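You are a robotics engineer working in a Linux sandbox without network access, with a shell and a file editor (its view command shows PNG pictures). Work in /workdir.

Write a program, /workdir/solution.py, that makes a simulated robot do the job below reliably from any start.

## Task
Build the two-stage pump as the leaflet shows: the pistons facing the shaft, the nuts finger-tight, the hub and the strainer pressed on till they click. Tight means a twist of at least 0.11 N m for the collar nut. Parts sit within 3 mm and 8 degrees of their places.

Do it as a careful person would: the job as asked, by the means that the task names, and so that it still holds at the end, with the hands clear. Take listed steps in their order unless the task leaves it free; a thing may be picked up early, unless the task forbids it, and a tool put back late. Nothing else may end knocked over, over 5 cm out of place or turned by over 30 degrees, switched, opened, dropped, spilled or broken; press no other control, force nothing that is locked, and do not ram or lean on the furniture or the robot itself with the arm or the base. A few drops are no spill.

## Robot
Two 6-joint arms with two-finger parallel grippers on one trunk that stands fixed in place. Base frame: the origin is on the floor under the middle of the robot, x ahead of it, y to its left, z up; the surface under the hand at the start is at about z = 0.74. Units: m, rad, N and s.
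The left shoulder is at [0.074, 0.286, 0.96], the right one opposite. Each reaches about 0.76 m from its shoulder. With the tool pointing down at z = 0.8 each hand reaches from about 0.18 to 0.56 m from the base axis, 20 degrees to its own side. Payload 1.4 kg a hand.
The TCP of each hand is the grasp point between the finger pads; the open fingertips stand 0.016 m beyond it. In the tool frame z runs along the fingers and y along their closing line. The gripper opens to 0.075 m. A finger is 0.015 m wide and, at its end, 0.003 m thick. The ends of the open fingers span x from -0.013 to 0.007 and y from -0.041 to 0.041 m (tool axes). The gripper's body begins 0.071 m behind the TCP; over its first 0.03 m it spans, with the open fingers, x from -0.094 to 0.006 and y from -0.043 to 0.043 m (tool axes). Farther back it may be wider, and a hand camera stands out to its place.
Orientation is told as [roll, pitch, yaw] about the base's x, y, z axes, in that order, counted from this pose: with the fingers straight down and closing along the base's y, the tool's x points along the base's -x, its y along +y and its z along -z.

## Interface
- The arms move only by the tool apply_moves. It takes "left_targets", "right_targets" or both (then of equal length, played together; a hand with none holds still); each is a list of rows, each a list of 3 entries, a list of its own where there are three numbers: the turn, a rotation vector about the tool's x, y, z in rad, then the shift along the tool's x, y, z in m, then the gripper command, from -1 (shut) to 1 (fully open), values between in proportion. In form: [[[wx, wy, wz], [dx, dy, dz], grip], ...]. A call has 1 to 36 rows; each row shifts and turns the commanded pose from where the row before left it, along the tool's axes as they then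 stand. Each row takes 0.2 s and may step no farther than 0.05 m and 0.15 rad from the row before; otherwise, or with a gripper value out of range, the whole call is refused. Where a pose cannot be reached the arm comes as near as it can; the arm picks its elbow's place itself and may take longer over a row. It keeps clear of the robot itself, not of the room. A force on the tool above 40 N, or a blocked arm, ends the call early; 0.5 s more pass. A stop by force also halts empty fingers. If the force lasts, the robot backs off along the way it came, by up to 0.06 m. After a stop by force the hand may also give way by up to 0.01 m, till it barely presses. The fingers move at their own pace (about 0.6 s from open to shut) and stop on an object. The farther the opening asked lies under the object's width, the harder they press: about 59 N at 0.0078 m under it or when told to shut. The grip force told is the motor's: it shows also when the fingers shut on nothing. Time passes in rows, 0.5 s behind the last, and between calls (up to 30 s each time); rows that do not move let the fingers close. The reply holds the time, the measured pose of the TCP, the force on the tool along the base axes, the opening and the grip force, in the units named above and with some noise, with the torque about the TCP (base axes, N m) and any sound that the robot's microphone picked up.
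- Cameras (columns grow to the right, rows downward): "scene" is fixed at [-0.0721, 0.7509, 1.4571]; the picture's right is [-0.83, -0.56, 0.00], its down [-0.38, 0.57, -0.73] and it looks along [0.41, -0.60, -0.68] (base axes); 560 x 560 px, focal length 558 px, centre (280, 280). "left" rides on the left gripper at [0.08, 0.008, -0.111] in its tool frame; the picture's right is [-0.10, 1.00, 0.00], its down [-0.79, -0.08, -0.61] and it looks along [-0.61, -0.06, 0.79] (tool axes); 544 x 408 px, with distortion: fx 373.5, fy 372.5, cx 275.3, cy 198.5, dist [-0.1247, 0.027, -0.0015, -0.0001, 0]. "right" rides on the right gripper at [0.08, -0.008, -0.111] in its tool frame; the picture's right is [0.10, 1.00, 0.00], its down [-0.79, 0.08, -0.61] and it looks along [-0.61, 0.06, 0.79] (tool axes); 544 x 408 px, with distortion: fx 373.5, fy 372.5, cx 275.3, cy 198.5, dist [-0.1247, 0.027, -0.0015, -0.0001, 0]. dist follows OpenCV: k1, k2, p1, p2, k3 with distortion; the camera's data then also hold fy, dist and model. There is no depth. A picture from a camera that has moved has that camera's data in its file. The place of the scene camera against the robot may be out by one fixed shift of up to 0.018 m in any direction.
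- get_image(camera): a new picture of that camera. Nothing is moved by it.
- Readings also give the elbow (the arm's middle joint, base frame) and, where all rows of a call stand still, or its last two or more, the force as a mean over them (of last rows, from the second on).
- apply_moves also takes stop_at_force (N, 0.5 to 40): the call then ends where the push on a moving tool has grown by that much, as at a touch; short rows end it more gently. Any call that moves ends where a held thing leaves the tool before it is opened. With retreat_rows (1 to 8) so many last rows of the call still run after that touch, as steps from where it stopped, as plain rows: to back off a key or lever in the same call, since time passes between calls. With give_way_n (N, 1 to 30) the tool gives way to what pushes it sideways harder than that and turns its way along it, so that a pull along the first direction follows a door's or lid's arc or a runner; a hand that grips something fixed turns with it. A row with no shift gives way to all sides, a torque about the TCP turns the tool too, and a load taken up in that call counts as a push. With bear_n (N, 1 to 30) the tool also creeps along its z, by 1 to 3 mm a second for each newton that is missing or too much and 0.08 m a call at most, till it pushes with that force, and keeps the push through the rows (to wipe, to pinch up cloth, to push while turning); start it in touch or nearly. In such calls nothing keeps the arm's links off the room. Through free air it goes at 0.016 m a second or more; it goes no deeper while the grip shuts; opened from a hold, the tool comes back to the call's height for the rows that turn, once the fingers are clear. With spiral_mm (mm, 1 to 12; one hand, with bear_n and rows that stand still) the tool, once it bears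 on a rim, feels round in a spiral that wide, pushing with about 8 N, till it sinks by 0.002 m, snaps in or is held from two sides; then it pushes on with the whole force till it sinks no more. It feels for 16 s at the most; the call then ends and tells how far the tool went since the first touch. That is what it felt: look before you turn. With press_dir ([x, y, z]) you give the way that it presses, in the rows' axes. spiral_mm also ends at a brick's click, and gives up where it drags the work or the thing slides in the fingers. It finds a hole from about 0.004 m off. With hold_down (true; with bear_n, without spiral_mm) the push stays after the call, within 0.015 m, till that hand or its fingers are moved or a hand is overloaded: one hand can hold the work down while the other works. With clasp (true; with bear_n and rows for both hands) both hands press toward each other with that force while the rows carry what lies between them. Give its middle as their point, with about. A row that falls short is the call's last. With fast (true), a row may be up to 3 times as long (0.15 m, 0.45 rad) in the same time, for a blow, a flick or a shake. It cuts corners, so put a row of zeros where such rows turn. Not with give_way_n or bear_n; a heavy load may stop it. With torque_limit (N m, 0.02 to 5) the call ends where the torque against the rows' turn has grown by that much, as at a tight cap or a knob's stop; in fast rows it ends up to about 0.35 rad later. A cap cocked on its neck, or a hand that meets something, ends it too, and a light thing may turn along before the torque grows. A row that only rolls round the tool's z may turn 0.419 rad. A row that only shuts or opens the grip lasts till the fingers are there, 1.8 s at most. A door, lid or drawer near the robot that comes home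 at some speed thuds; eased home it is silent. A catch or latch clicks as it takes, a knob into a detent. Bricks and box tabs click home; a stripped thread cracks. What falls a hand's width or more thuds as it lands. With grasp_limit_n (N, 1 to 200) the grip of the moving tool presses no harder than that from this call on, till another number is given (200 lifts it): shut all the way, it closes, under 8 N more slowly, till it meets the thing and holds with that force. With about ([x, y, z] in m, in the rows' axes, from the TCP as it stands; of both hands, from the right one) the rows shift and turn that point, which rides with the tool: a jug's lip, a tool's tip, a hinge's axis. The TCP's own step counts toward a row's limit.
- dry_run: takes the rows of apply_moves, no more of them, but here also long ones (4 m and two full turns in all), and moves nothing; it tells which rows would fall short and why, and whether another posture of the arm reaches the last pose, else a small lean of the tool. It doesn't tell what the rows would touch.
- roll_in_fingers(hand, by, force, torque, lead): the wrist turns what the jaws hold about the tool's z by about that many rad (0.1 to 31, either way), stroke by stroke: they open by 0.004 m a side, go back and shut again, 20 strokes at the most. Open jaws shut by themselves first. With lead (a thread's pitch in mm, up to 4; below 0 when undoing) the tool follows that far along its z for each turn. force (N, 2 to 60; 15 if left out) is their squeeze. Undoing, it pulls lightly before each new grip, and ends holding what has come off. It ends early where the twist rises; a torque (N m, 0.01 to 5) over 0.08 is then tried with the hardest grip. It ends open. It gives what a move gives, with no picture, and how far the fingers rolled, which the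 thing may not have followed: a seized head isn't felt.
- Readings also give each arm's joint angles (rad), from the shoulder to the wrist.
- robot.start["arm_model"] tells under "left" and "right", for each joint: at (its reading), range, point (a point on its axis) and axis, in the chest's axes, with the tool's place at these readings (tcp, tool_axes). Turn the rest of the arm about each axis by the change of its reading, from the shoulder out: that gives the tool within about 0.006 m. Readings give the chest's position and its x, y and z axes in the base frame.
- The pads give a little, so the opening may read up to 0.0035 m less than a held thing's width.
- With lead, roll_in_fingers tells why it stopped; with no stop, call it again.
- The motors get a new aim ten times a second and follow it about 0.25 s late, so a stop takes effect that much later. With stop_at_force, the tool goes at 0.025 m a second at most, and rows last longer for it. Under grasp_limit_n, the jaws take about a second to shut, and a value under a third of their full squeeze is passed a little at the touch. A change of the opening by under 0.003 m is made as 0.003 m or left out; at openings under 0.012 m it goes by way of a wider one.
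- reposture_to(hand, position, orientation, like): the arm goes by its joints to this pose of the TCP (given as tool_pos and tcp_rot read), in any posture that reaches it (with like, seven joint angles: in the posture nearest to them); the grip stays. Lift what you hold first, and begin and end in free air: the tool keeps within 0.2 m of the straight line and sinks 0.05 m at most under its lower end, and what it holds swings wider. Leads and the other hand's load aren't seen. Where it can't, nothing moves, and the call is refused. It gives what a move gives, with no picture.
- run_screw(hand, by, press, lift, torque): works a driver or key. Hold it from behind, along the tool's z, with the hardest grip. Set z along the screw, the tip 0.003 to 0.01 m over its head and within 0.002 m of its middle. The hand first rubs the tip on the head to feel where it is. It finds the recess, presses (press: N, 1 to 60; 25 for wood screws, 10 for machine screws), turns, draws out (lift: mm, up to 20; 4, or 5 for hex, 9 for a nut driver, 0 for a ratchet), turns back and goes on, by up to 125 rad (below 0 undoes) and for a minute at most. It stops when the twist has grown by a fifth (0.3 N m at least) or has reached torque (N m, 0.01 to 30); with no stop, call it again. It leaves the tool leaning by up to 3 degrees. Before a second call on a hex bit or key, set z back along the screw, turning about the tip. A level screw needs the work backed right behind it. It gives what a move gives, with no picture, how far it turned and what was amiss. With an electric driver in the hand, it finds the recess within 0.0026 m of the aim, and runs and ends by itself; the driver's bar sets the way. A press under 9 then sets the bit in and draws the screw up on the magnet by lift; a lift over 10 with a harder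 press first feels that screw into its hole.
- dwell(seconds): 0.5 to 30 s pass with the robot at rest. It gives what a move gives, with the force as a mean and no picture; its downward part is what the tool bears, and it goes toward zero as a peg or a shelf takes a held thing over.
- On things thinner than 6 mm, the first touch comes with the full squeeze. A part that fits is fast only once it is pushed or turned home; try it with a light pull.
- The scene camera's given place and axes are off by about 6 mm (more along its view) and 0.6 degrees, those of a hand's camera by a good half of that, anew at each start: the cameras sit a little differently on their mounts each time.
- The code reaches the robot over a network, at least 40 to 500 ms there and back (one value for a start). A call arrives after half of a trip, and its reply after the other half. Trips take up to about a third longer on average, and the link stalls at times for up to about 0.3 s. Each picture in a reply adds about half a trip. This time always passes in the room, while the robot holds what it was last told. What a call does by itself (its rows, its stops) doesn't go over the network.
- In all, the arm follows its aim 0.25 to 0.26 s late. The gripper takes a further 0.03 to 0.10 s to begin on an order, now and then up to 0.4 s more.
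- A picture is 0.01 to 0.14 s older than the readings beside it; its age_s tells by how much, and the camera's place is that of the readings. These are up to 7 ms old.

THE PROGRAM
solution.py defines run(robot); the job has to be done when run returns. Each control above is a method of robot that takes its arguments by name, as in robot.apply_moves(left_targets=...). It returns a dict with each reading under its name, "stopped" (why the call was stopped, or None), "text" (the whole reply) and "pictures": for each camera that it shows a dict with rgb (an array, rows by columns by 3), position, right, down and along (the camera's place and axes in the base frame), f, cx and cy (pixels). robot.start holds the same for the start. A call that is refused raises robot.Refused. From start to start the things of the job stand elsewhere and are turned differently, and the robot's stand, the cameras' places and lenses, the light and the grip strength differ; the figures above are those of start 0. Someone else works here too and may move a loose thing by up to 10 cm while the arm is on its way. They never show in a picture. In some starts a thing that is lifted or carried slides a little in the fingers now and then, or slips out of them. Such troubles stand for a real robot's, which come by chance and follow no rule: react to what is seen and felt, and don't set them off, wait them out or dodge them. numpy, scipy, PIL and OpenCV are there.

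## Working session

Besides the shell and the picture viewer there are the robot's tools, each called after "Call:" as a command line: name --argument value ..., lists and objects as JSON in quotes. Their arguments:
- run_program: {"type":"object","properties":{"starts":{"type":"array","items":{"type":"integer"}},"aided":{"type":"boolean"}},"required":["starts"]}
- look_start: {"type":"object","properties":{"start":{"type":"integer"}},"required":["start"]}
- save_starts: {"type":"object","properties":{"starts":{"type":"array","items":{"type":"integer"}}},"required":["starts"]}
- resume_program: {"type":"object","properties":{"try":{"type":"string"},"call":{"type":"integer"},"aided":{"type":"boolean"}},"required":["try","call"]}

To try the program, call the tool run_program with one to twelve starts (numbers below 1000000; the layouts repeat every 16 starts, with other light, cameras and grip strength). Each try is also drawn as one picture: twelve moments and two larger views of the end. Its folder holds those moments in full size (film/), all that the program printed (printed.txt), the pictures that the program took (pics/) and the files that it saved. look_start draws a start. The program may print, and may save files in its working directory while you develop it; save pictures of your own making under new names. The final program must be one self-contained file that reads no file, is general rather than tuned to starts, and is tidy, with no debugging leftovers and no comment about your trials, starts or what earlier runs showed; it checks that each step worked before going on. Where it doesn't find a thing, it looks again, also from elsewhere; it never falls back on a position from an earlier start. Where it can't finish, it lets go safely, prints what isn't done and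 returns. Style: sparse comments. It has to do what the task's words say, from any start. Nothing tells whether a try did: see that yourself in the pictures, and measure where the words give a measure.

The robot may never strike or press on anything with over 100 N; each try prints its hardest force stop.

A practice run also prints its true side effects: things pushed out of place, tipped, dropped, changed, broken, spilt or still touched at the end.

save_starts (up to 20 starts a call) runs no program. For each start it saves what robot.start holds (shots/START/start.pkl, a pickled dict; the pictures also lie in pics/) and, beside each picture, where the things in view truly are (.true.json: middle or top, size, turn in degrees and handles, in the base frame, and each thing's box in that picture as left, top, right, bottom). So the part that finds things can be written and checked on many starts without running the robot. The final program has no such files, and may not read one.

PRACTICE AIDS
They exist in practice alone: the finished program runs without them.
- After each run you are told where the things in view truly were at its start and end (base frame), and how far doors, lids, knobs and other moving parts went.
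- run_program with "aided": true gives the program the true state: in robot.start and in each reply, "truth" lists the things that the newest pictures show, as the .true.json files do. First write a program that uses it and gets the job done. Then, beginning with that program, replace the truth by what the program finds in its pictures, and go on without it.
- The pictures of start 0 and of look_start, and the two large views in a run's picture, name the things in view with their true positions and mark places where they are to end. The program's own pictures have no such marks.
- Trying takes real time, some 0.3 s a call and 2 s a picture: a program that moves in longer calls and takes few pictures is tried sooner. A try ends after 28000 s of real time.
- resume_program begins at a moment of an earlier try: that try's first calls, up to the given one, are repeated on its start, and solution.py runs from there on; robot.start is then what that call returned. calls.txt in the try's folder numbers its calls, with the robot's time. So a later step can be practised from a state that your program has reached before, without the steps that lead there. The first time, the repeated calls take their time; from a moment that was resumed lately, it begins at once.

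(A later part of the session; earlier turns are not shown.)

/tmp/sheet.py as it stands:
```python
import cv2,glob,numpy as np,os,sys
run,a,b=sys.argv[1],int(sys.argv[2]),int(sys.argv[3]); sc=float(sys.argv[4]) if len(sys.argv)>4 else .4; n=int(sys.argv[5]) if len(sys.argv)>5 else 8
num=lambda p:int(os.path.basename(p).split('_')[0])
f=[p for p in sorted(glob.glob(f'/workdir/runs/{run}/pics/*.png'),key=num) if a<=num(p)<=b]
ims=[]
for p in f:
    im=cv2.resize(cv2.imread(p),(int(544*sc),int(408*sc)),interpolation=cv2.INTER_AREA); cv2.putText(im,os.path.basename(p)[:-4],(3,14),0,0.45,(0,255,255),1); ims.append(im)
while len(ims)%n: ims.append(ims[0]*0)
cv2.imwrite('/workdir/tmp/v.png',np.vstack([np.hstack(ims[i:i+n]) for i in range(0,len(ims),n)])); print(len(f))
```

```bash
cd /workdir; cat src/75_handle.py
```

```text
# ---------------------------------------------------------------- taking, setting down and fitting one part

def squash(tool, middle, share):
    """How rubber gives way between the fingers."""
    about = frame(middle, tool[:3, :3])
    return about @ np.diag([1 + share / 2, 1 - share, 1, 1]) @ inv(about)


class Handler:
    def __init__(self, survey, planner):
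        self.survey, self.planner, self.scene, self.arms = survey, planner, survey.scene, survey.arms

    def see_part(self, arm, view, part, spread):
        """Fits a resting part and tells whether it may still be there; its error in height is put down to the arm."""
        part.advance(view.time)
        others = self.survey.nearby(arm, view, [part])
        if view.clear(carry(part.pose, part.kind.crown), others).mean() < 0.3:
            note("  hidden")  #dbg
            return True
        fit = refit(view, part.kind, part.pose, others, spread)
        note("  part", fit.quality, fit.weakest, fit.count, fit.state * 1e3)  #dbg
        show(view, "part", [(view, part.kind.shape, fit.move @ part.pose, others)])  #dbg
        if fit.quality < 0.33 - glare(part.kind) * 0.7 or fit.count < 40:
            return False
        upright, part.pose = part.upright, fit.move @ part.pose
        if part.kind is PLATE:
            spin_plate(view, part, others)
        if upright:
            part.pose = shifted(part.pose, -Z * fit.state[2])
            arm.offset = frame(-Z * fit.state[2]) @ arm.offset
        return True

    def see_held(self, arm, view, loose=False, needed=True):
        """Fits the part in the fingers, where it may have slid."""
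        part, kind, pose = arm.load, arm.load.kind, view.tool @ arm.hold
        axis = pose[:3, 2] if abs(arm.hold[1, 2]) < 0.8 else -view.tool[:3, 2]
        across = unit(np.cross(view.tool[:3, 1], axis))
        about = frame(carry(view.tool, Z * 0.01), np.c_[across, np.cross(axis, across), axis])
        others, spin, fits = self.survey.nearby(arm, view, [part]), 2 if kind.period else 0, []
        for share in (0, 0.04, 0.08) if kind is SPIDER else (0,):
            sights = [(view, kind.shape, squash(view.tool, carry(pose, kind.shape.middle), share) @ pose, others)]
            fits.append((Fit(sights, about, sizes((1.2, 0.4, 1.2), (0.3, 0.8, spin)), (5, 3, 2)), sights))
        note("  squash", [pair[0].quality for pair in fits]) if kind is SPIDER else 0  #dbg
        fit, sights = max(fits, key=lambda pair: pair[0].quality)
        slid = best_fit(sights, about, sizes((2.5, 0.4, 2.5), (0.3, 0.8, spin)), (5, 3, 2),
                        scatter(sizes((1.5, 0, 2), 0), 6))
        sigma = sizes((3, 2, 3), (15, 5, 8)) if loose else sizes((3, 0.5, 4), (0.5, 6, 2 * spin))
        wide = best_fit(sights, about, sigma, (10, 6, 3, 2), scatter(sigma, 24 if loose or fit.quality < 0.4 else 4))
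        note("  held", fit.quality, fit.count, fit.state * 1e3, "slid", slid.quality, "wide", wide.quality, wide.state * 1e3)  #dbg
        for other in (slid, wide):
            if other.quality > fit.quality + 0.04 + (0.004 if loose else 0.012) * norm(other.state[3:5]) / DEG:
                fit = other
        part.pose = fit.move @ pose
        if kind is PLATE:
            part.pose = Fit([(view, PLATE_HOLES, part.pose, others + [(PLATE_BOSS, part.pose)])], part.pose,
                            sizes(0, (0, 0, 2)), (5, 3, 2)).move @ part.pose
        show(view, "held", [(view, kind.shape, part.pose, others)])  #dbg
        if fit.quality > 0.25:
            arm.hold = inv(view.tool) @ part.pose
        elif needed:
            raise Trouble(f"the {kind.name} isn't seen in the hand")
        return fit.quality > 0.25

    def see_fitted(self, arm, view, part):
        """Follows a fitted part, which may lean and turn in its play."""
        kind, others = part.kind, self.survey.nearby(arm, view, [part])
        if kind is SHAFT and not self.scene.fitted(ECCENTRIC):
            spin_shaft(view, part, others)
        sigma = sizes(0.3, (0.7, 0.7, 4 if kind.period else 0))
        starts = [sizes(0, (0, 0, turn)) for turn in ((0, 9, -9, 18) if kind in (IDLER, HUB) else (0,))]
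        if kind is NUT:
            sigma = sizes((0.3, 0.3, 4), (0, 0, 20))
            starts = [sizes((0, 0, drop), (0, 0, turn)) for drop in (0, -2.5) for turn in (0, 20, -20)]
        fit = best_fit([(view, kind.shape, part.pose, others)], part.pose, sigma, (6, 3, 2), starts)
        note("  fitted", kind.name, fit.quality, fit.count, fit.state * 1e3, untwist(inv(self.scene.pump) @ fit.move @ part.pose) * 1e3)  #dbg
        show(view, "fitted", [(view, kind.shape, fit.move @ part.pose, others)])  #dbg
        if kind is NUT and fit.quality < 0.5 and self.askew(view, part, others, fit.quality):
            return False
        if fit.quality > 0.3:
            part.pose = fit.move @ part.pose
        return fit.quality > 0.3

    def askew(self, view, nut, others, square):
        """Tells whether a nut only hangs on its stud's tip, and then counts it as loose again."""
        tip = frame(np.r_[nut.pose[:2, 3], self.scene.on_pump(z=95)[2, 3]])
        pose = flat(*tip[:2, 3], tip[2, 3] - 2.5 * MM)
        starts = [untwist(frame(rotation=rot(np.r_[polar(tilt * DEG, way), 0]) @ rot(Z * spin * DEG)))
                  for tilt in (9, 26) for way in turns(45) for spin in (-15, 15)]
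        fit = best_fit([(view, NUT.shape, pose, others)], tip, sizes(1.5, (25, 25, 30)), (8, 5, 3, 2), starts)
        middle = carry(inv(pose) @ fit.move @ pose, NUT.shape.middle)
        note("  askew", fit.quality, middle * 1e3, tilt_of(fit.move @ pose) / DEG)  #dbg
        if fit.quality > max(square + 0.12, 0.42) and norm(middle[:2]) > 1.6 * MM:
            nut.pose, nut.fitted = fit.move @ pose, False
            self.scene.sort_out()
        return not nut.fitted

    def approach(self, plan):
        """Looks at the part from above; tells whether the plan still holds."""
        arm, part, scene = plan.arm, plan.part, self.scene
        relief, pose, opening = scene.relief(), part.pose @ plan.grasp.pose, plan.grasp.opening + 0.03
        self.survey.make_way(arm, relief)
        least = max(relief.rise(pose[None], hand_cloud(min(opening, SPAN)), MARGIN)[0], 0) + HEADROOM
        above = [shifted(pose, Z * height) for height in np.linspace(max(least + 0.007, 0.045), least, 5)]
        arm.travel(above[np.argmax(np.minimum(arm.chain.solve(above)[1], -0.02))], relief, opening)
        view, known = arm.look(), set(scene.guesses)
        self.survey.locate(arm, view)
        seen = take_stock(view, scene, close=True)
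        show(view, "stock", [(view, *other.solid, ()) for other in scene.loose()])  #dbg
        note("  seen", [other.kind.name for other in seen], gaps((part.pose @ plan.grasp.pose)[None], pose[None])[0] * 1e3)  #dbg
        if part not in scene.parts or part not in seen and not self.see_part(arm, view, part, 5):
            part.belief *= part in seen
            scene.sort_out()
            self.survey.search(part.kind, part.middle)
            for found in set(scene.loose(part.kind)) - known:
                found.trail = part.trail + found.trail
            return False
        part.advance(view.time + 6)
        note("  trail", part.trail[-3:]) if len(part.trail) > 1 else 0  #dbg
        cost = pose_costs(arm, part.kind, part.pose[None], [plan.grasp], scene.relief([part]))[0, 0]
        moved = gaps((part.pose @ plan.grasp.pose)[None], pose[None])[0]
        return cost < plan.cost + 0.8 and norm(moved[:3]) < 0.02 and norm(moved[3:]) < 0.25

    def hover(self, arm, part, grasp):
        """Brings the fingertips just over the part and looks at it closely; gives the pose of the grasp."""
        pose = part.pose @ grasp.pose
        arm.failures.append(pose)
        height = max(self.scene.relief().rise(pose[None], hand_cloud(grasp.opening), 8)[0], 0) + 5 * MM
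        arm.grip = grip_for(grasp.opening)
        arm.nudge(shifted(pose, Z * height))
        for _ in range(2):
            if not self.see_part(arm, arm.look(), part, 2.5):
                raise Trouble(f"the {part.kind.name} isn't where it was")
            part.advance(self.scene.time + 4)
            pose = part.pose @ grasp.pose
            far = norm(arm.gap(pose)[:2]) > 4 * MM
            arm.settle(shifted(pose, Z * height), MM, 3)
            if not far:
                break
        part.advance(self.scene.time + 3)
        return part.pose @ grasp.pose

    def grab(self, arm, part, grasp):
        pose = self.hover(arm, part, grasp)
        if arm.sink(pose) > 2.5 * MM:
            raise Trouble(f"the fingers meet something by the {part.kind.name}")
        hold, squeeze = inv(arm.pose) @ part.pose, 6 if part.kind is SPIDER else 200
        hold[1, 3] = inv(grasp.pose)[1, 3]
        tips_over = grasp.skew and abs((grasp.slant @ hold)[1, 3]) < 6 * MM
        arm.shut(min(squeeze, 8) if tips_over else squeeze)
        note("  closed", arm.opening * 1e3, grasp.width * 1e3, grasp.skew * 1e3, untwist(inv(arm.pose) @ part.pose @ grasp.pose) * 1e3, arm.force)  #dbg
        under, over = (8 if part.kind is SPIDER else 6) * MM, grasp.skew + (3 if part.upright else 5.5) * MM
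        if not max(grasp.width - under, 1.5 * MM) < arm.opening < grasp.width + over:
            self.back_off(arm, part, grasp)
            raise Trouble(f"the fingers miss the {part.kind.name}")
        arm.take(part, hold, grasp)
        arm.shift(Z * 0.012)
        if arm.squeeze < squeeze:
            arm.shut(squeeze)
            note("  squeezed", arm.opening * 1e3)  #dbg
        arm.check_load()
        if grasp.skew and arm.opening < grasp.width + grasp.skew / 2 - MM:
            arm.hold = grasp.slant @ hold
        self.see_held(arm, arm.look(), loose=grasp.price > 0.9)
        arm.failures.pop()

    def back_off(self, arm, part, grasp):
        """After a grasp in vain, looks at the place again, and elsewhere too if it has misled before."""
        self.scene.misses += [(part.kind, part.middle)] * (arm.opening < 1.5 * MM)
        arm.open(grasp.opening)
        self.withdraw(arm, part)
        self.survey.review(part)
        part.belief = min(part.belief, self.scene.trust(part))
        self.scene.sort_out()
        if part.kind in self.scene.missing():
            self.survey.search(part.kind, part.middle)

    def drag(self, arm, part, hook, way):
        arm.sink(shifted(self.hover(arm, part, hook), Z * 4 * MM), MM)
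        arm.press(3, 0.008)
        start = arm.pose
        arm.press(2, aims=between(arm.aim, shifted(arm.aim, way), 0.006))
        note("  dragged", way * 1e3, (arm.pose - start)[:3, 3] * 1e3, (start - part.pose @ hook.pose)[:3, 3] * 1e3, arm.force, sounds(arm))  #dbg
        part.pose, part.range = shifted(part.pose, (arm.pose - start)[:3, 3] * [1, 1, 0]), 0.3
        self.scene.sort_out()
        arm.relax()
        self.withdraw(arm, part)

    @staticmethod
    def withdraw(arm, part):
        rise = Relief([carry(part.pose, part.kind.skin)]).rise(arm.pose[None], arm.cloud(), 8)[0]
        arm.rise(max(rise, 0) + 8 * MM)

    def release(self, arm, fast=False):
        """A part that sits fast is let go as the push ends, so that the hand can't lever it out."""
        part = arm.load
        arm.grip = grip_for(arm.passing) if fast else arm.grip
        arm.relax()
        part.pose = arm.pose @ arm.hold
        arm.open(arm.passing)
        arm.load = None
        self.withdraw(arm, part)

    def set_down(self, arm, goal):
        part, relief = arm.load, self.scene.relief([arm.load])
        arm.travel(shifted(goal, Z * 0.015) @ inv(arm.hold), relief)
        seen = self.see_held(arm, arm.look(), needed=False)
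        arm.settle(shifted(goal, Z * 0.008) @ inv(arm.hold), 2 * MM)
        arm.press(4, 0.014)
        arm.check_load()
        note("  down", self.height(arm, goal) * 1e3)  #dbg
        self.release(arm)
        part.pose = shifted(goal, (part.pose[:3, 3] - goal[:3, 3]) * [1, 1, 0])
        part.belief, part.range, part.spins = 5.0, 0.3, 0.0
        self.scene.sort_out()
        if not (seen and part.upright):
            self.doubt(part)

    def doubt(self, part):
        """Notes that a part may have rolled on since it was let go."""
        part.belief = 0.9
        self.scene.astray.add(part.kind)
        self.scene.sort_out()

    def let_go(self, arm):
        """Lowers what the arm holds onto whatever is under it."""
        part = arm.load
        for _ in range(2):
            arm.press(4, 0.08)
        self.release(arm)
        self.doubt(part)

    def put_aside(self, arm, seat=None):
        """Sets down what the arm holds, upright if it can."""
        part, planner = arm.load, self.planner
        plan = seat and seat.kind is part.kind and planner.place(arm, *planner.stages(part, seat))
        plan = plan or planner.place(arm, *planner.stands(part))
        plan = plan or planner.place(arm, *planner.stands(part, tilt_of(arm.pose @ arm.hold)))
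        if plan:
            self.set_down(arm, plan.goal)
        else:
            self.let_go(arm)

    def fetch(self, seat, parts=None):
        """Ends with a part held so that it can go to the seat. Given parts are only stood where that is easy."""
        watched = None
        for _ in range(10):
            if not self.scene.loose(seat.kind):
                self.survey.search(seat.kind, self.scene.pump[:3, 3])
            loose = self.scene.loose(seat.kind)
            for part in loose:
                part.advance(self.scene.time + (6 if watched and watched[1] is part else 16))
            in_the_way = [part for part in loose if self.scene.by_pump(part, 0.07)]
            if not (plan := self.planner.choose(seat, parts or in_the_way or loose, not parts)):
                self.survey.review((parts or in_the_way or loose)[0])
                raise Trouble(f"no way is found to take the {seat.kind.name}")
            arm, part, way = plan.arm, plan.part, (plan.goal - plan.part.pose)[:3, 3]
            note(part.kind.name, arm.side, plan.cost, plan.final, "tool", (part.pose @ plan.grasp.pose)[2, :2] / -DEG, part.middle, plan.grasp.width * 1e3)  #dbg
            gap = arm.gap(part.pose @ plan.grasp.pose)
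            there = watched == (arm, part) and norm(gap[:2]) < 0.015 and norm(gap[3:]) < 0.3
            watched = None if there or self.approach(plan) else (arm, part)
            if watched and parts and part not in self.scene.parts:
                return None
            if watched:
                continue
            if not plan.grasp.width:
                self.drag(arm, part, plan.grasp, way)
                continue
            self.grab(arm, part, plan.grasp)
            direct = plan.final and self.planner.place(arm, seat.goals, seat=seat)
            if direct:
                return direct
            planned = not plan.final and self.planner.place(arm, plan.goal[None])
            if planned and planned.cost < plan.cost:
                self.set_down(arm, plan.goal)
            else:
                self.put_aside(arm, seat)
            if parts and part in parts and part.upright:
                return None
        raise Trouble(f"the {seat.kind.name} can't be taken")

    @staticmethod
    def height(arm, goal):
        return (arm.pose @ arm.hold)[2, 3] - goal[2, 3] + max(arm.force[2], 0) / RIGIDITY

    def sight(self, arm, seat):
        """Sees pump, held part and seat anew; gives the goal."""
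        arm.check_load()
        view = arm.look()
        self.survey.locate(arm, view)
        self.see_held(arm, view)
        if seat.kind is SHAFT:
            spin_shaft(view, arm.load, self.survey.nearby(arm, view, [arm.load]))
            arm.hold = inv(view.tool) @ arm.load.pose
            self.see_held(arm, view)
        if seat.anchor:
            before = seat.anchor.pose
            self.see_fitted(arm, view, seat.anchor)
            seat.follow(seat.anchor.pose @ inv(before))
        return seat.nearest(arm.load.pose)

    def align(self, arm, seat, offset, within):
        """Brings the held part to that offset from its seat, by what the camera sees of both."""
        for _ in range(3):
            goal = self.sight(arm, seat)
            gap = gaps(shifted(goal, offset)[None], (arm.pose @ arm.hold)[None])[0]
            note("  align", gap * 1e3)  #dbg
            if norm(gap[:2]) < within and norm(gap[3:]) < 25 * within:
                break
            arm.settle(shifted(goal, offset) @ inv(arm.hold), 0.7 * within, 4)
            if norm(gap[:2]) < 2 * within and norm(gap[3:]) < 50 * within:
                break
        return goal

    def lower(self, arm, goal, short):
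        """Presses lightly for as long as the part sinks; tells whether it has come near enough to the goal."""
        before = np.inf
        while before - 1.5 * MM > (height := self.height(arm, goal)) > short + 2.5 * MM:
            before = height
            arm.press(6, height)
            arm.check_load()
            note("  press", self.height(arm, goal) * 1e3, gaps(goal[None], (arm.pose @ arm.hold)[None])[0] * 1e3, arm.force, sounds(arm))  #dbg
        return height <= short + 2.5 * MM

    def mesh(self, arm, seat, goal):
        """Twists the shaft to and fro on the idler's teeth; failing that, the seat is turned for the next try."""
        arm.press(6, aims=[turned(arm.aim, Z * angle, goal[:3, 3])
                           for angle in np.r_[0:16:4, 16:-16:-4, -16:1:4] * DEG])
        note("  mesh", self.height(arm, goal) * 1e3, arm.force, sounds(arm))  #dbg
        if self.lower(arm, goal, seat.short):
            return True
        seat.goals = seat.goals @ flat(yaw=SHAFT.period / 4)
        return False

    def insert(self, arm, seat, goal):
        """Lowers the held part till it bears on its seat; gives the goal. Later tries allow for the hand's drift
        on its way down, and aim a little long or short, as the camera judges distance least well."""
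        part, relief = arm.load, self.scene.relief([arm.load])
        height = max(relief.rise(goal[None], part.kind.cloud, 4)[0], seat.mouth) + 7 * MM
        arm.travel(shifted(goal, Z * height) @ inv(arm.hold), relief)
        goal, height = self.align(arm, seat, Z * height, 1.2 * MM), seat.mouth + 3 * MM
        arm.sink(shifted(goal, Z * height) @ inv(arm.hold))
        ahead, drift = unit((goal - arm.pose @ arm.mount)[:3, 3] * [1, 1, 0]), np.zeros(3)
        for attempt, beyond in enumerate(np.array([0, 0, 1.2, -1.2, 2.4, -2.4]) * MM):
            height = max(height, self.height(arm, goal))
            goal = self.align(arm, seat, Z * height + ahead * beyond - drift, 0.5 * MM)
            if self.lower(arm, goal, seat.short):
                return goal
            miss = (arm.pose @ arm.hold - goal)[:3, 3] * [1, 1, 0] - ahead * beyond
            drift += 0.7 * miss * (norm(miss) < 3.5 * MM)
            if part.kind is SHAFT and self.mesh(arm, seat, goal):
                return goal
            arm.press(8 + 3 * (attempt % 3), spiral_mm=2 + min(attempt, 3))
            note("  spiral", self.height(arm, goal) * 1e3, arm.force, sounds(arm))  #dbg
            if self.lower(arm, goal, seat.short):
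                return goal
            height = self.height(arm, goal) + 3 * MM
            arm.relax()
            arm.shift(Z * 4 * MM)
        raise Trouble(f"the {part.kind.name} doesn't go into its place")

    def push(self, part, width, force):
        """Pushes a fitted part home with the fingertips `width` apart; gives the arm that did."""
        top, others = part.kind.height / MM, self.scene.relief([part])
        grip = Grip(width, top, top + 8, slack=0)
        grasps = [grasp for pitch in PITCHES for grasp in grip.grasps(turns(15), pitch * DEG)]
        poses, plans = part.pose @ poses_of(grasps), []
        for arm in self.arms:
            cost = pose_costs(arm, part.kind, part.pose[None], grasps, others)[0]
            cost += 0.3 * norm(gaps(poses, arm.pose[None]))
            plans.append(Plan(cost.min(), arm, part, grasps[cost.argmin()], poses[cost.argmin()]))
        if not (plan := cheapest(plans)):
            raise Failure(f"no hand has room to push the {part.kind.name} home")
        arm, relief, above = plan.arm, self.scene.relief(), shifted(plan.goal, Z * 0.012)
        self.survey.make_way(arm, relief)
        arm.travel(above, relief, width * MM)
        self.survey.locate(arm, arm.look())
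        arm.settle(above, MM, 3)
        arm.press(force, 0.012)
        height = max(arm.force[2], 0) / RIGIDITY - arm.gap(plan.goal)[2]
        note("  pushed", height * 1e3, arm.force, sounds(arm))  #dbg
        arm.relax()
        arm.rise(0.015)
        if height > 2.5 * MM:
            raise Trouble(f"the {part.kind.name} isn't home")
        return arm

    def inspect(self, part, arm):
        """Looks at a fitted part, from elsewhere if need be; tells whether it has stayed in its place."""
        survey, relief = self.survey, self.scene.relief()
        rise = max(relief.rise(arm.aim[None], hand_cloud(SPAN), 6)[0] + 5 * MM, 0)
        arm.travel(shifted(arm.aim, Z * rise), relief, SPAN)
        for yaw in (None, 0, 50, -50):
            if view := arm.look() if yaw is None else survey.peek(arm, part.middle, yaw, 0.91):
                survey.locate(arm, view)
                if self.see_fitted(arm, view, part) or not part.fitted:
                    return part.fitted
        self.scene.lose(part)
        survey.search(part.kind, part.middle)
        return False

    def recover(self):
        """Frees the hands after a mishap."""
        for arm in self.arms:
            part = arm.load
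            if part and arm.holding:
                self.put_aside(arm)
            elif part:
                arm.load, part.pose = None, arm.pose @ arm.hold
                self.scene.lose(part)
                arm.rise(0.05)
                self.survey.search(part.kind, part.middle)
            rise = self.scene.relief().rise(arm.pose[None], arm.cloud(), MARGIN)[0]
            if rise > 0:
                arm.rise(rise + HEADROOM)
```

```bash
cd /workdir; grep -h "TROUBLE" runs/04[2-9]_*/log.txt runs/05[0-5]_*/log.txt 2>/dev/null | sed 's/.*TROUBLE//' | sed 's/left\|right/X/' | cut -c1-70 | sort | uniq -c | sort -rn | head -30; grep -l "didn't arrive" runs/04[2-9]_*/log.txt runs/05[0-5]_*/log.txt; for d in runs/04[27]_* runs/05[0145]_*; do [ -f $d/log.txt ] && awk -v d=$d '/STATE/{if(n>m)m=n;n=0} /TROUBLE/{n++} END{if(n>m)m=n; if(m>=3)print d,m}' $d/log.txt; done; head -60 runs/056_start147/calls.txt | tail -5
```

```text
     34  the X arm can't reach there 
     19  the piston element has slipped out 
      7  no way is found to take the piston element 
      6  the shaft bearing isn't home 
      5  the port plate has slipped out 
      4  the fingers miss the drive shaft 
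      4  no way is found to take the drive shaft 
      3  the suction strainer has slipped out 
      3  the fingers meet something by the suction strainer 
      3  the fingers meet something by the piston element 
      3  the drive shaft has slipped out 
      2  the shaft bearing has slipped out 
      2  the piston element isn't seen in the hand 
      2  the nut doesn't take the thread 
      2  the drive spider has slipped out 
      2  the collar nut has slipped out 
      2  the X arm didn't arrive 
      1  the shaft bearing isn't where it was 
      1  the nut isn't seen on its thread 
      1  the idler gear isn't where it was 
      1  the fingers meet something by the idler gear 
      1  the fingers meet something by the eccentric bearing 
      1  the fingers meet something by the drive spider 
      1  the fingers meet something by the collar nut 
      1  the fingers have lost the nut 
      1  the eccentric bearing has slipped out 
      1  the coupling hub has slipped out 
      1  the collar nut isn't seen in the hand 
      1  the collar nut doesn't go into its place 
      1  the bronze spacer isn't where it was 
runs/043_start66/log.txt
runs/043_start70/log.txt
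runs/047_start84 6
runs/047_start90 8
runs/050_start102 3
runs/050_start97 8
runs/050_start99 3
runs/051_start111 3
runs/054_start115 3
runs/055_start131 4
56 129.5 s get_image
57 136.6 s apply_moves
58 136.8 s get_image
59 142.0 s apply_moves
60 142.2 s get_image
```

```bash
cd /workdir; for r in 055_start131 054_start115 050_start99; do echo == $r; awk '/STATE survey/{p=1} p{print} /STATE 1 /{exit}' runs/$r/log.txt | cut -c1-170 | grep -v "^.*  \(pump\|locate\|part\|seen\|align\|held\|press\)" | head -40; done; sed -n 1,3p runs/055_start131/mycalls.txt | cut -c1-200; grep -n "body" runs/055_start131/mycalls.txt | cut -c1-420 | head
```

```text
== 055_start131
  72 STATE survey real 246 s sim 194 rss 199 max 199
  72 idler gear left 2.98 True tool [24.2 -0.0] [0.195 -0.061 0.761] 12
  75 TROUBLE the left arm can't reach there 
  75 idler gear right 3 True tool [24.2 -0.0] [0.195 -0.061 0.761] 12
  79 TROUBLE the right arm can't reach there 
  79 idler gear left 4.18 True tool [24.2 -0.0] [0.195 -0.061 0.761] 12
  83 TROUBLE the left arm can't reach there 
  83 idler gear right 4.2 True tool [24.2 -0.0] [0.195 -0.061 0.761] 12
  87 TROUBLE the right arm can't reach there 
  87 idler gear right 4.5 False tool [-23.3 0.0] [0.195 -0.061 0.761] 12
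  96   closed 10.8 12 0 [-0.1 -0.8 0.1 -2.2 -3.5 -6.2] [-0.9 -0.1 1.8]
 102   down 2.54
 105 idler gear right 0.0812 True tool [-0.000 -0.000] [0.376 -0.362 0.761] 12
 115   closed 10.8 12 0 [-0.9 0.6 -0.5 3.2 0.3 -0.7] [1.500 0.200 -0.600]
 126   home 1.45 [2.0 2.6 9.9] 
 131   fitted idler gear 0.663 207 [-0.4 0.1 0.1 -2.1 -14.3 5.9] [-0.3 -29.8 21.1 -5.8 -13.4 -517.7]
 131 STATE 1 real 366 s sim 357 rss 226 max 226
== 054_start115
  69 STATE survey real 215 s sim 176 rss 204 max 204
  69 idler gear left 2.98 True tool [24.2 -0.0] [0.195 -0.060 0.761] 12
  72 TROUBLE the left arm can't reach there 
  72 idler gear right 3.01 True tool [24.2 -0.0] [0.195 -0.060 0.761] 12
  78 TROUBLE the right arm can't reach there 
  78 idler gear left 4.58 True tool [24.2 -0.0] [0.191 -0.061 0.761] 12
  82 TROUBLE the left arm can't reach there 
  82 idler gear right 4.63 False tool [-23.3 0.0] [0.191 -0.061 0.761] 12
  94   closed 10.7 12 0 [-0.8 0.2 -0.2 2.6 -4.0 -0.7] [-0.100 -0.100 0.800]
 100   down 3.18
 103 idler gear right 0.0858 True tool [-0.000 -0.000] [0.378 -0.356 0.761] 12
 112   closed 10.9 12 0 [1.0 1.2 -0.0 0.3 3.4 -1.4] [-2.0 1.6 -0.8]
 142   home 0.744 [-2.3 -0.9 8.4] 
 147   fitted idler gear 0.517 206 [0.2 -0.2 0.1 11.7 5.9 7.2] [-0.3 -29.9 21.1 11.7 -13.2 -2610.7]
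 147 STATE 1 real 375 s sim 336 rss 228 max 228
== 050_start99
 107 STATE survey real 417 s sim 294 rss 208 max 208
 107 idler gear left 2.98 True tool [24.2 -0.0] [0.195 -0.060 0.761] 12
 112 TROUBLE the left arm can't reach there 
 112 idler gear right 3.06 True tool [24.2 0.0] [0.193 -0.060 0.761] 12
 116 TROUBLE the right arm can't reach there 
 116 idler gear right 4.26 True tool [24.2 0.0] [0.193 -0.060 0.761] 12
 117 TROUBLE the right arm can't reach there 
 117 idler gear right 4.59 False tool [-23.3 -0.0] [0.193 -0.060 0.761] 12
 126   closed 10.8 12 0 [-1.5 0.1 -0.6 -0.2 -2.7 -2.2] [-0.700 0.400 0.700]
 132   down 3.4
 135 idler gear right 0.0827 True tool [-0.000 -0.000] [0.377 -0.356 0.761] 12
 142   closed 10.8 12 0 [0.7 -0.2 -0.4 -5.7 -4.7 -0.8] [-1.6 0.8 3.6]
 170   home 0.307 [1.2 3.5 10.3] 
 175   fitted idler gear 0.636 206 [0.1 -0.2 0.1 9.3 2.5 4.4] [-0.2 -29.8 21.1 6.5 -11.3 -2613.6]
 175 STATE 1 real 525 s sim 417 rss 227 max 227
1 apply_moves left rows 24 {} cpu 0.02 wall 3.31 sim 5.5 | [0.2152, 0.5209, 0.9593] [0.5, 1.1, 0.5] [-0.02, 0.03, -0.01] op 0.075 |  
      lead [-0.3 0.2 0.7 1.6 -4.7 -3.4]
2 get_image  rows 0 {'camera': 'left'} cpu 0.00 wall 2.64 sim 0.0 | None None None op None |  
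115:75 apply_moves left rows 21 {} cpu 0.00 wall 3.12 sim 4.9 | [0.1943, -0.0639, 0.8349] [0.4, -0.2, 0.8] [0.04, 0.01, 0.05] op 0.0506 |  ["left hand out of reach, approached as far as the arm can: row 21 (row 21: the arm would meet the robot's body; short by 0.003 m and 0.0 rad)"]
123:79 apply_moves right rows 15 {} cpu 0.00 wall 1.96 sim 3.7 | [0.1958, -0.0748, 0.8401] [-0.1, -0.3, 2.5] [-0.06, 0.01, 0.03] op 0.0506 |  ["right hand out of reach, approached as far as the arm can: row 15 (row 15: the arm would meet the robot's body; short by 0.008 m and 0.0 rad)"]
131:83 apply_moves left rows 19 {} cpu 0.00 wall 2.17 sim 4.5 | [0.1926, -0.0658, 0.8375] [0.6, 0.2, 0.4] [0.04, -0.02, 0.0] op 0.0506 |  ["left hand out of reach, approached as far as the arm can: row 19 (row 19: the arm would meet the robot's body; short by 0.008 m and 0.0 rad)"]
139:87 apply_moves right rows 15 {} cpu 0.00 wall 2.14 sim 3.7 | [0.197, -0.0759, 0.8358] [0.4, 0.0, 2.8] [-0.01, 0.05, 0.0] op 0.0506 |  ["right hand out of reach, approached as far as the arm can: row 15 (row 15: the arm would meet the robot's body; short by 0.008 m and 0.0 rad)"]
```

```bash
cd /workdir; cat dev/dbg.py | head -150
```

```text
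import os, pickle, time, io, sys
np.set_printoptions(precision=2,suppress=True,linewidth=220)
class Rec:
    def __init__(s,robot,n=0): s.robot=robot; s.start=robot.start; s.n=n; s.Refused=robot.Refused; s.last=robot.start; s.seen=None; s.cpu=time.process_time(); globals().update(CALLS=open('mycalls.txt','w'),LOG=open('log.txt','w'))
    def __getattr__(s,name):
        f=getattr(s.robot,name)
        def call(**kw):
            t0=time.time(); c0=time.process_time(); r=f(**kw); s.n+=1
            rows=kw.get('left_targets') or kw.get('right_targets') or []; side='left' if 'left_targets' in kw else 'right'
            extra=[l[:200] for l in r.get('text','').split('\n') if not l.startswith(('time','left_','right_','chest','left joints','right joints','stops so far'))] if name!='get_image' else ''
            CALLS.write(f"{s.n} {name} {side if rows else ''} rows {len(rows)} {({k:v for k,v in kw.items() if 'targets' not in k})} cpu {c0-s.cpu:.2f} wall {time.time()-t0:.2f} sim {r.get('time_s',0)-s.last['time_s'] if 'time_s' in r else 0:.1f} | {r.get(side+'_tool_pos')} {r.get(side+'_wrist_force')} {r.get(side+'_wrist_torque')} op {r.get(side+'_opening')} | {r.get('stopped') or ''} {extra or ''}\n"); CALLS.flush(); s.cpu=time.process_time()
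            if 'time_s' in r: s.last=r
            if 'truth' in r and r['truth']: s.seen=r['truth']
            return r
        return call
REC=LOG=None; T0=time.time(); SHOWN=[0]
def fmt(a):
    if isinstance(a,(float,np.floating)): return '%.3g'%a
    if isinstance(a,np.ndarray): return '['+' '.join(('%.1f' if np.abs(a).max()>1.5 else '%.3f')%v for v in a.ravel())+']'
    if isinstance(a,list): return ' '.join(fmt(v) for v in a)
    return str(a)
def note(*a): print(f'{REC.n if REC else 0:4d}',*[fmt(v) for v in a],flush=True,file=LOG)
def sounds(arm):
    return [l[:160] for l in arm.reply['text'].split('\n') if not l.startswith(('time','left_','right_','chest','left joints','right joints','stopped in','stops so'))]
def show(view,tag,sights):
    if REC is None: return
    os.makedirs('v',exist_ok=True); SHOWN[0]+=1
    px=[view.edges(*s[1:])[2] for s in sights]
    pickle.dump(dict(rgb=view.rgb,px=px,tag=tag,n=REC.n,pose=view.pose,tool=view.tool,side=view.arm.side,opening=view.opening,mount=view.arm.mount,
       truth=getattr(REC,'seen',None),solids=[(name_of(s[1]),s[2]) for s in sights],others=[(name_of(o[0]),o[1]) for o in sights[0][3]],
       cam=dict(focal=view.focal,centre=view.centre,dist=view.dist),pump=JOB.scene.pump),open(f'v/{REC.n:04d}_{SHOWN[0]:04d}_{tag}.pkl','wb'))
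def named():
    d={'HOUSING':HOUSING}
    for k in KINDS: d['K:'+k.name]=k; d['S:'+k.name]=k.shape
    for n,v in globals().items():
        if isinstance(v,Shape): d[n]=v
    return d
def name_of(o): return next((n for n,v in named().items() if v is o),'?')
def save_state(job,tag):
    keep=job.mishaps; job.mishaps=None
    try: save_state_(job,tag)
    finally: job.mishaps=keep
def save_state_(job,tag):
    ids={id(v):n for n,v in named().items()}; ids[id(REC)]='REC'
    for n,v in globals().items():
        if isinstance(v,type) and v.__module__==Job.__module__: ids[id(v)]='C:'+n
    class P(pickle.Pickler):
        def persistent_id(s,o): return ids.get(id(o))
        def reducer_override(s,o):
            if id(type(o)) in ids: return (object.__new__,(type(o),),{k:({} if k=='_grown' else None if k in('_slopes','_tints') else v) for k,v in o.__dict__.items()})
            return NotImplemented
def load_state(path):
    d=named(); d['REC']=REC
    class U(pickle.Unpickler):
        def persistent_load(s,n): return globals()[n[2:]] if n.startswith('C:') else d[n]
    REC.n,job=U(open(path,'rb')).load(); return job
def truth_parts(T):
    out=[]
    for t in T:
        k=[k for k in KINDS if k.name==t['name']][0]; yaw=(t['yaw']+(90 if k in(PLATE,CARRIER) else 0))*DEG
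        R=rot(Z*yaw) if t['tilt']<45 else rot(Z*(yaw+math.pi/2))@rot(Y*t['tilt']*DEG)
        out.append(Part(k,frame(np.array(t['centre'])-R@((k.shape.low+k.shape.high)/2),R)))
        if t['tilt']<45: out[-1].pose[2,3]=t['foot_top_z'][0]
    return out

def dbg_lead(arm):
    if REC: CALLS.write('      lead %s\n'%fmt(gaps(arm.command[None],arm.reading[None])[0]*1e3))

def dbg_start(job):
    global REC,JOB
    REC=Rec(job.arms[0].robot)
    if RESUME:
        job=load_state(RESUME); job.done=getattr(job,'done',len(job.scene.fitted()))
        for a in job.arms: a.scene=job.scene; a.__dict__.setdefault('failures',[]); a.__dict__.setdefault('told_mounts',[])
        job.scene.ground=Scene().ground; job.scene.__dict__.setdefault('astray',set()); job.scene.__dict__.setdefault('misses',[]); job.scene.__dict__.setdefault('clicked',False); job.placed=None; job.__dict__.setdefault('considered',[]); job.mishaps=(Trouble,REC.Refused,ValueError,IndexError,cv2.error)
        job.scene.__dict__.setdefault('time',REC.start['time_s'])
        for p in job.scene.guesses: p.__dict__.setdefault('time',REC.start['time_s']-30); p.__dict__.setdefault('trail',[np.r_[p.time,p.middle]])
        for v in job.survey.views: v.__dict__.setdefault('time',0.0)
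    for a in job.arms: a.robot=REC
    JOB=job; return job

def dbg_build(self):
    if self.scene.pump is None:
        self.survey.calibrate(); save_state(self,"cal")
    if self.survey.views:
        self.survey.find_parts()
        note([(p.kind.name, round(float(p.belief), 1)) for p in self.scene.parts]); save_state(self,"survey")
    for kind in STEPS[self.done:STOP]:
        self.gather()
        self.persist(self.step,kind); save_state(self,str(self.done))
Job.build=dbg_build
```

```bash
cd /workdir; ./mk dbg -s 1
```

```text
3071 lines
```

Call:
run_program --starts '[147]'

```text
start 147: the program ran to its end; ended at 296 s after 136 calls; force stops 0; side effects: none; picture: runs/057_start147/film.png
truly, at the start (base frame, m): drive shaft middle [0.639, 0.323, 0.79], turned 78.0 degrees; idler gear middle [0.186, -0.061, 0.761], turned -23.0 degrees; port plate middle [0.373, 0.344, 0.749], turned -51.0 degrees; eccentric bearing middle [0.382, -0.162, 0.747], turned 130.0 degrees; piston element middle [0.37, -0.463, 0.753], turned -179.0 degrees; piston element middle [0.305, -0.138, 0.753], turned 104.0 degrees; piston element middle [0.2, 0.045, 0.753], turned 90.0 degrees; bearing carrier middle [0.22, 0.134, 0.749], turned 0.0 degrees; shaft bearing middle [0.374, 0.117, 0.745], turned -73.0 degrees; bronze spacer middle [0.46, -0.268, 0.745], turned -102.0 degrees; drive spider middle [0.465, -0.364, 0.745], turned 89.0 degrees; collar nut middle [0.288, -0.217, 0.748], turned -60.0 degrees; collar nut middle [0.572, -0.147, 0.748], turned 90.0 degrees; collar nut middle [0.231, -0.129, 0.748], turned -88.0 degrees; coupling hub middle [0.522, -0.062, 0.752], turned 102.0 degrees; suction strainer middle [0.636, 0.2, 0.766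], turned 101.0 degrees
truly, at the end (base frame, m): drive shaft middle [0.639, 0.323, 0.79], turned 78.0 degrees; idler gear middle [0.4, -0.03, 0.781], turned 18.0 degrees; eccentric bearing middle [0.382, -0.162, 0.747], turned 130.0 degrees; piston element middle [0.37, -0.463, 0.753], turned -179.0 degrees; piston element middle [0.305, -0.138, 0.753], turned 104.0 degrees; piston element middle [0.2, 0.045, 0.753], turned 90.0 degrees; bearing carrier middle [0.22, 0.134, 0.749], turned 0.0 degrees; bronze spacer middle [0.46, -0.268, 0.745], turned -102.0 degrees; drive spider middle [0.465, -0.364, 0.745], turned 89.0 degrees; collar nut middle [0.288, -0.217, 0.748], turned -60.0 degrees; collar nut middle [0.572, -0.147, 0.748], turned 90.0 degrees; collar nut middle [0.231, -0.129, 0.748], turned -88.0 degrees; coupling hub middle [0.522, -0.062, 0.752], turned 102.0 degrees; suction strainer middle [0.636, 0.2, 0.766], turned 101.0 degrees; gear board middle [0.39, 0.19, 0.75], turned -90.0 degrees
Trying again: the left arm can't reach there.
Trying again: the right arm can't reach there.
Trying again: the right arm can't reach there.
The pump is built.
```

```bash
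cd /workdir; sed -n 58,100p runs/056_start147/calls.txt | tr '\n' ';'; echo; grep -B6 -A2 "didn't arrive" runs/043_start66/log.txt | cut -c1-160 | tail -9; grep -n "stopped\|blocked" runs/043_start66/mycalls.txt | grep -v torque | grep -v "touch" | cut -c1-330 | head -5
```

```text
58 136.8 s get_image;59 142.0 s apply_moves;60 142.2 s get_image;61 150.0 s apply_moves;62 150.2 s get_image;63 159.1 s apply_moves;64 163.4 s apply_moves;65 167.3 s apply_moves;66 167.5 s get_image;67 171.1 s apply_moves;68 171.3 s get_image;69 176.4 s apply_moves;70 176.6 s get_image;71 180.8 s apply_moves;72 181.0 s get_image;73 184.4 s apply_moves;74 184.6 s get_image;75 191.9 s apply_moves;76 195.0 s apply_moves;77 195.2 s get_image;78 199.4 s apply_moves;79 199.7 s get_image;80 206.5 s apply_moves;81 206.7 s get_image;82 211.4 s apply_moves;83 211.6 s get_image;84 223.1 s apply_moves;85 226.2 s apply_moves;86 233.8 s apply_moves;87 241.7 s apply_moves;88 245.8 s apply_moves;89 246.0 s get_image;90 248.7 s apply_moves;91 258.5 s apply_moves;92 262.6 s apply_moves;93 270.6 s apply_moves;94 275.5 s apply_moves;95 285.2 s apply_moves;96 290.0 s apply_moves;97 295.7 s apply_moves;98 295.9 s get_image;99 298.1 s apply_moves;100 298.3 s get_image;
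 804   fitted coupling hub 0.49 189 [0.0 -0.0 0.1 -2.6 -2.5 5.1] [0.4 0.2 108.4 1.9 -12.6 2318.2]
 804   align [-0.3 -0.3 1.2 -0.3 -2.1 3.0]
 805   press 8.72 [-0.3 -0.2 -8.1 -9.1 3.6 3.8] [2.6 1.8 5.9] 
 806   press 8.19 [-0.5 -0.8 -7.5 -10.9 4.1 3.7] [0.4 0.6 6.4] 
 807   spiral 2.72 [0.0 -1.5 4.4] the right tool went since the first touch: [0.0008, 0.0025, -0.0061]
 808   home 2.17 [0.8 0.2 9.8] 
 813 TROUBLE the right arm didn't arrive 
 815   fitted drive spider 0 0 [0.000 0.000 0.000 0.000 0.000 0.000] [0.3 0.1 121.4 9.4 -3.7 223.8]
 817   pump 0.56 442 [1.4 0.3 -0.4 -2.9 5.6 6.4] [0.3 0.3 0.4 2.7 3.3 4.2]
```

```bash
cd /workdir; python /tmp/sheet.py 056_start147 40 110 .4 8
```

```text
23
```

View /workdir/tmp/v.png

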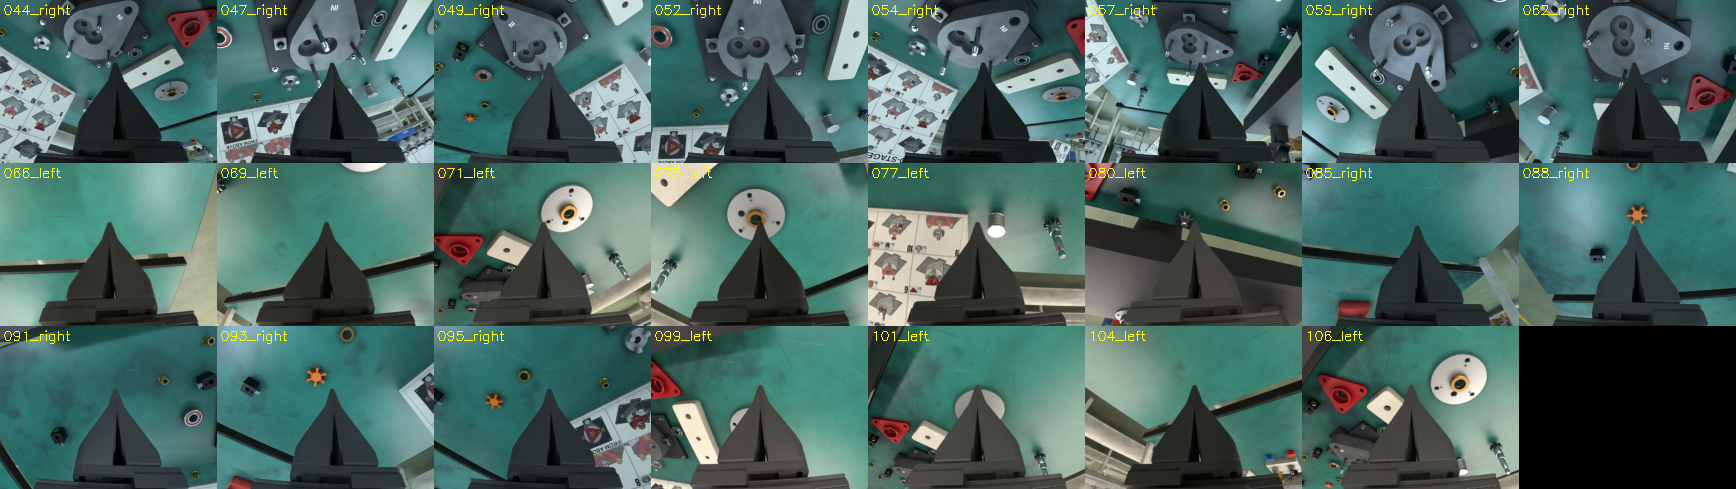

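```bash
cd /workdir; cat > solution.py <<'P'
def run(robot):
    print(robot.start["text"][:1500])
P
```

```text
(no output)
```

Call:
resume_program --try "056_start147" --call 85

```text
start 147: the program ran to its end; ended at 226 s after 0 calls; force stops 0; side effects: none; picture: runs/058_start147/film.png
truly, at the start (base frame, m): drive shaft middle [0.639, 0.323, 0.79], turned 78.0 degrees; idler gear middle [0.186, -0.061, 0.761], turned -23.0 degrees; port plate middle [0.373, 0.344, 0.749], turned -51.0 degrees; eccentric bearing middle [0.382, -0.162, 0.747], turned 130.0 degrees; piston element middle [0.37, -0.463, 0.753], turned -179.0 degrees; piston element middle [0.305, -0.138, 0.753], turned 104.0 degrees; piston element middle [0.2, 0.045, 0.753], turned 90.0 degrees; bearing carrier middle [0.22, 0.134, 0.749], turned 0.0 degrees; shaft bearing middle [0.374, 0.117, 0.745], turned -73.0 degrees; bronze spacer middle [0.46, -0.268, 0.745], turned -102.0 degrees; drive spider middle [0.465, -0.364, 0.745], turned 89.0 degrees; collar nut middle [0.288, -0.217, 0.748], turned -60.0 degrees; collar nut middle [0.572, -0.147, 0.748], turned 90.0 degrees; collar nut middle [0.231, -0.129, 0.748], turned -88.0 degrees; coupling hub middle [0.522, -0.062, 0.752], turned 102.0 degrees; suction strainer middle [0.636, 0.2, 0.766], turned 101.0 degrees
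truly, at the end (base frame, m): drive shaft middle [0.639, 0.323, 0.79], turned 78.0 degrees; idler gear middle [0.186, -0.061, 0.761], turned -23.0 degrees; port plate middle [0.373, 0.344, 0.749], turned -51.0 degrees; eccentric bearing middle [0.382, -0.162, 0.747], turned 130.0 degrees; piston element middle [0.37, -0.463, 0.753], turned -179.0 degrees; piston element middle [0.305, -0.138, 0.753], turned 104.0 degrees; piston element middle [0.2, 0.045, 0.753], turned 90.0 degrees; bearing carrier middle [0.22, 0.134, 0.749], turned 0.0 degrees; shaft bearing middle [0.374, 0.117, 0.745], turned -73.0 degrees; bronze spacer middle [0.46, -0.268, 0.745], turned -102.0 degrees; drive spider middle [0.465, -0.364, 0.745], turned 89.0 degrees; collar nut middle [0.288, -0.217, 0.748], turned -60.0 degrees; collar nut middle [0.572, -0.147, 0.748], turned 90.0 degrees; collar nut middle [0.231, -0.129, 0.748], turned -88.0 degrees; coupling hub middle [0.522, -0.062, 0.752], turned 102.0 degrees; suction strainer middle [0.636, 0.2, 0.766], turned 101.0 degrees
time_s: 226.2
left_tool_pos: [0.1922, -0.0652, 0.8541]
left_tcp_rot: [0.01, -0.445, -2.695]
left_wrist_force: [-0.3, 1.0, 1.0]
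left_wrist_torque: [-0.01, 0.01, -0.01]
left_opening: 0.0506
left_grip_force: 0.0
left_joint angles: [1.141, 0.511, 0.0, 1.677, 0.934, 1.126, -1.546]
left_elbow: [0.1222, 0.1639, 1.1901]
left hand out of reach, approached as far as the arm can: row 11 (row 11: the arm would meet the robot's body; short by 0.015 m and 0.0 rad)
right_tool_pos: [0.1994, -0.5111, 0.958]
right_tcp_rot: [-0.04, -0.033, -0.996]
right_wrist_force: [0.6, -1.0, -0.5]
right_wrist_torque: [0.0, 0.0, 0.01]
right_opening: 0.0
right_grip_force: 44.1
right_joint angles: [-0.965, 0.07, 0.0, 1.838, 1.204, 1.611, 0.031]
right_elbow: [0.0821, -0.3319, 1.223]
left joints allow a turn about the tool's z of: [0.349, 0.0]
chest position: [-0.0001, -0.0001, 0.9599]
chest axes: [[1.0, 0.0, 0.0], [0.0, 1.0, 0.0], [0.0, 0.0, 1.0]]
stops so far: 1
```

Call:
resume_program --try "056_start147" --call 90

```text
start 147: the program ran to its end; ended at 249 s after 0 calls; force stops 0; side effects: none; picture: runs/059_start147/film.png
truly, at the start (base frame, m): drive shaft middle [0.639, 0.323, 0.79], turned 78.0 degrees; idler gear middle [0.186, -0.061, 0.761], turned -23.0 degrees; port plate middle [0.373, 0.344, 0.749], turned -51.0 degrees; eccentric bearing middle [0.382, -0.162, 0.747], turned 130.0 degrees; piston element middle [0.37, -0.463, 0.753], turned -179.0 degrees; piston element middle [0.305, -0.138, 0.753], turned 104.0 degrees; piston element middle [0.2, 0.045, 0.753], turned 90.0 degrees; bearing carrier middle [0.22, 0.134, 0.749], turned 0.0 degrees; shaft bearing middle [0.374, 0.117, 0.745], turned -73.0 degrees; bronze spacer middle [0.46, -0.268, 0.745], turned -102.0 degrees; drive spider middle [0.465, -0.364, 0.745], turned 89.0 degrees; collar nut middle [0.288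, -0.217, 0.748], turned -60.0 degrees; collar nut middle [0.572, -0.147, 0.748], turned 90.0 degrees; collar nut middle [0.231, -0.129, 0.748], turned -88.0 degrees; coupling hub middle [0.522, -0.062, 0.752], turned 102.0 degrees; suction strainer middle [0.636, 0.2, 0.766], turned 101.0 degrees
truly, at the end (base frame, m): drive shaft middle [0.639, 0.323, 0.79], turned 78.0 degrees; idler gear middle [0.186, -0.061, 0.761], turned -23.0 degrees; port plate middle [0.373, 0.344, 0.749], turned -51.0 degrees; eccentric bearing middle [0.382, -0.162, 0.747], turned 130.0 degrees; piston element middle [0.37, -0.463, 0.753], turned -179.0 degrees; piston element middle [0.305, -0.138, 0.753], turned 104.0 degrees; piston element middle [0.2, 0.045, 0.753], turned 90.0 degrees; bearing carrier middle [0.22, 0.134, 0.749], turned 0.0 degrees; bronze spacer middle [0.46, -0.268, 0.745], turned -102.0 degrees; drive spider middle [0.465, -0.364, 0.745], turned 89.0 degrees; collar nut middle [0.288, -0.217, 0.748], turned -60.0 degrees; collar nut middle [0.572, -0.147, 0.748], turned 90.0 degrees; collar nut middle [0.231, -0.129, 0.748], turned -88.0 degrees; coupling hub middle [0.522, -0.062, 0.752], turned 102.0 degrees; suction strainer middle [0.636, 0.2, 0.766], turned 101.0 degrees; gear board middle [0.39, 0.19, 0.75], turned -90.0 degrees
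time_s: 248.7
left_tool_pos: [0.2134, 0.5174, 0.9552]
left_tcp_rot: [0.021, -0.075, 0.885]
left_wrist_force: [-0.4, 0.7, 0.0]
left_wrist_torque: [-0.03, 0.01, -0.02]
left_opening: 0.0506
left_grip_force: 0.0
left_joint angles: [-0.937, 0.079, 0.0, 1.833, 1.155, 1.587, -0.052]
left_elbow: [0.0842, 0.3329, 1.2231]
right_tool_pos: [0.1989, -0.0766, 0.8269]
right_tcp_rot: [0.068, -0.442, 2.725]
right_wrist_force: [0.4, -0.9, 0.1]
right_wrist_torque: [-0.03, -0.01, 0.0]
right_opening: 0.0212
right_grip_force: 0.1
right_joint angles: [0.909, 0.264, 0.0, 2.168, 0.895, 1.162, -1.869]
right_elbow: [0.1151, -0.2299, 1.215]
right hand out of reach, approached as far as the arm can: row 1 (row 1: the arm would meet the robot's body; short by 0.004 m and 0.0 rad)
right joints allow a turn about the tool's z of: [4.189, -0.175]
chest position: [-0.0001, -0.0001, 0.9599]
chest axes: [[1.0, 0.0, 0.0], [0.0, 1.0, 0.0], [0.0, 0.0, 1.0]]
stops so far: 1
```

```bash
cd /workdir; ./mk final; cmp solution.py /tmp/final_056.py && echo restored
```

```text
2927 lines
restored
```

```bash
cd /workdir; cat > solution.py <<'P'
def run(robot):
    print(robot.start["text"][:1500]); print(robot.start["stopped"])
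P
```

```text
(no output)
```

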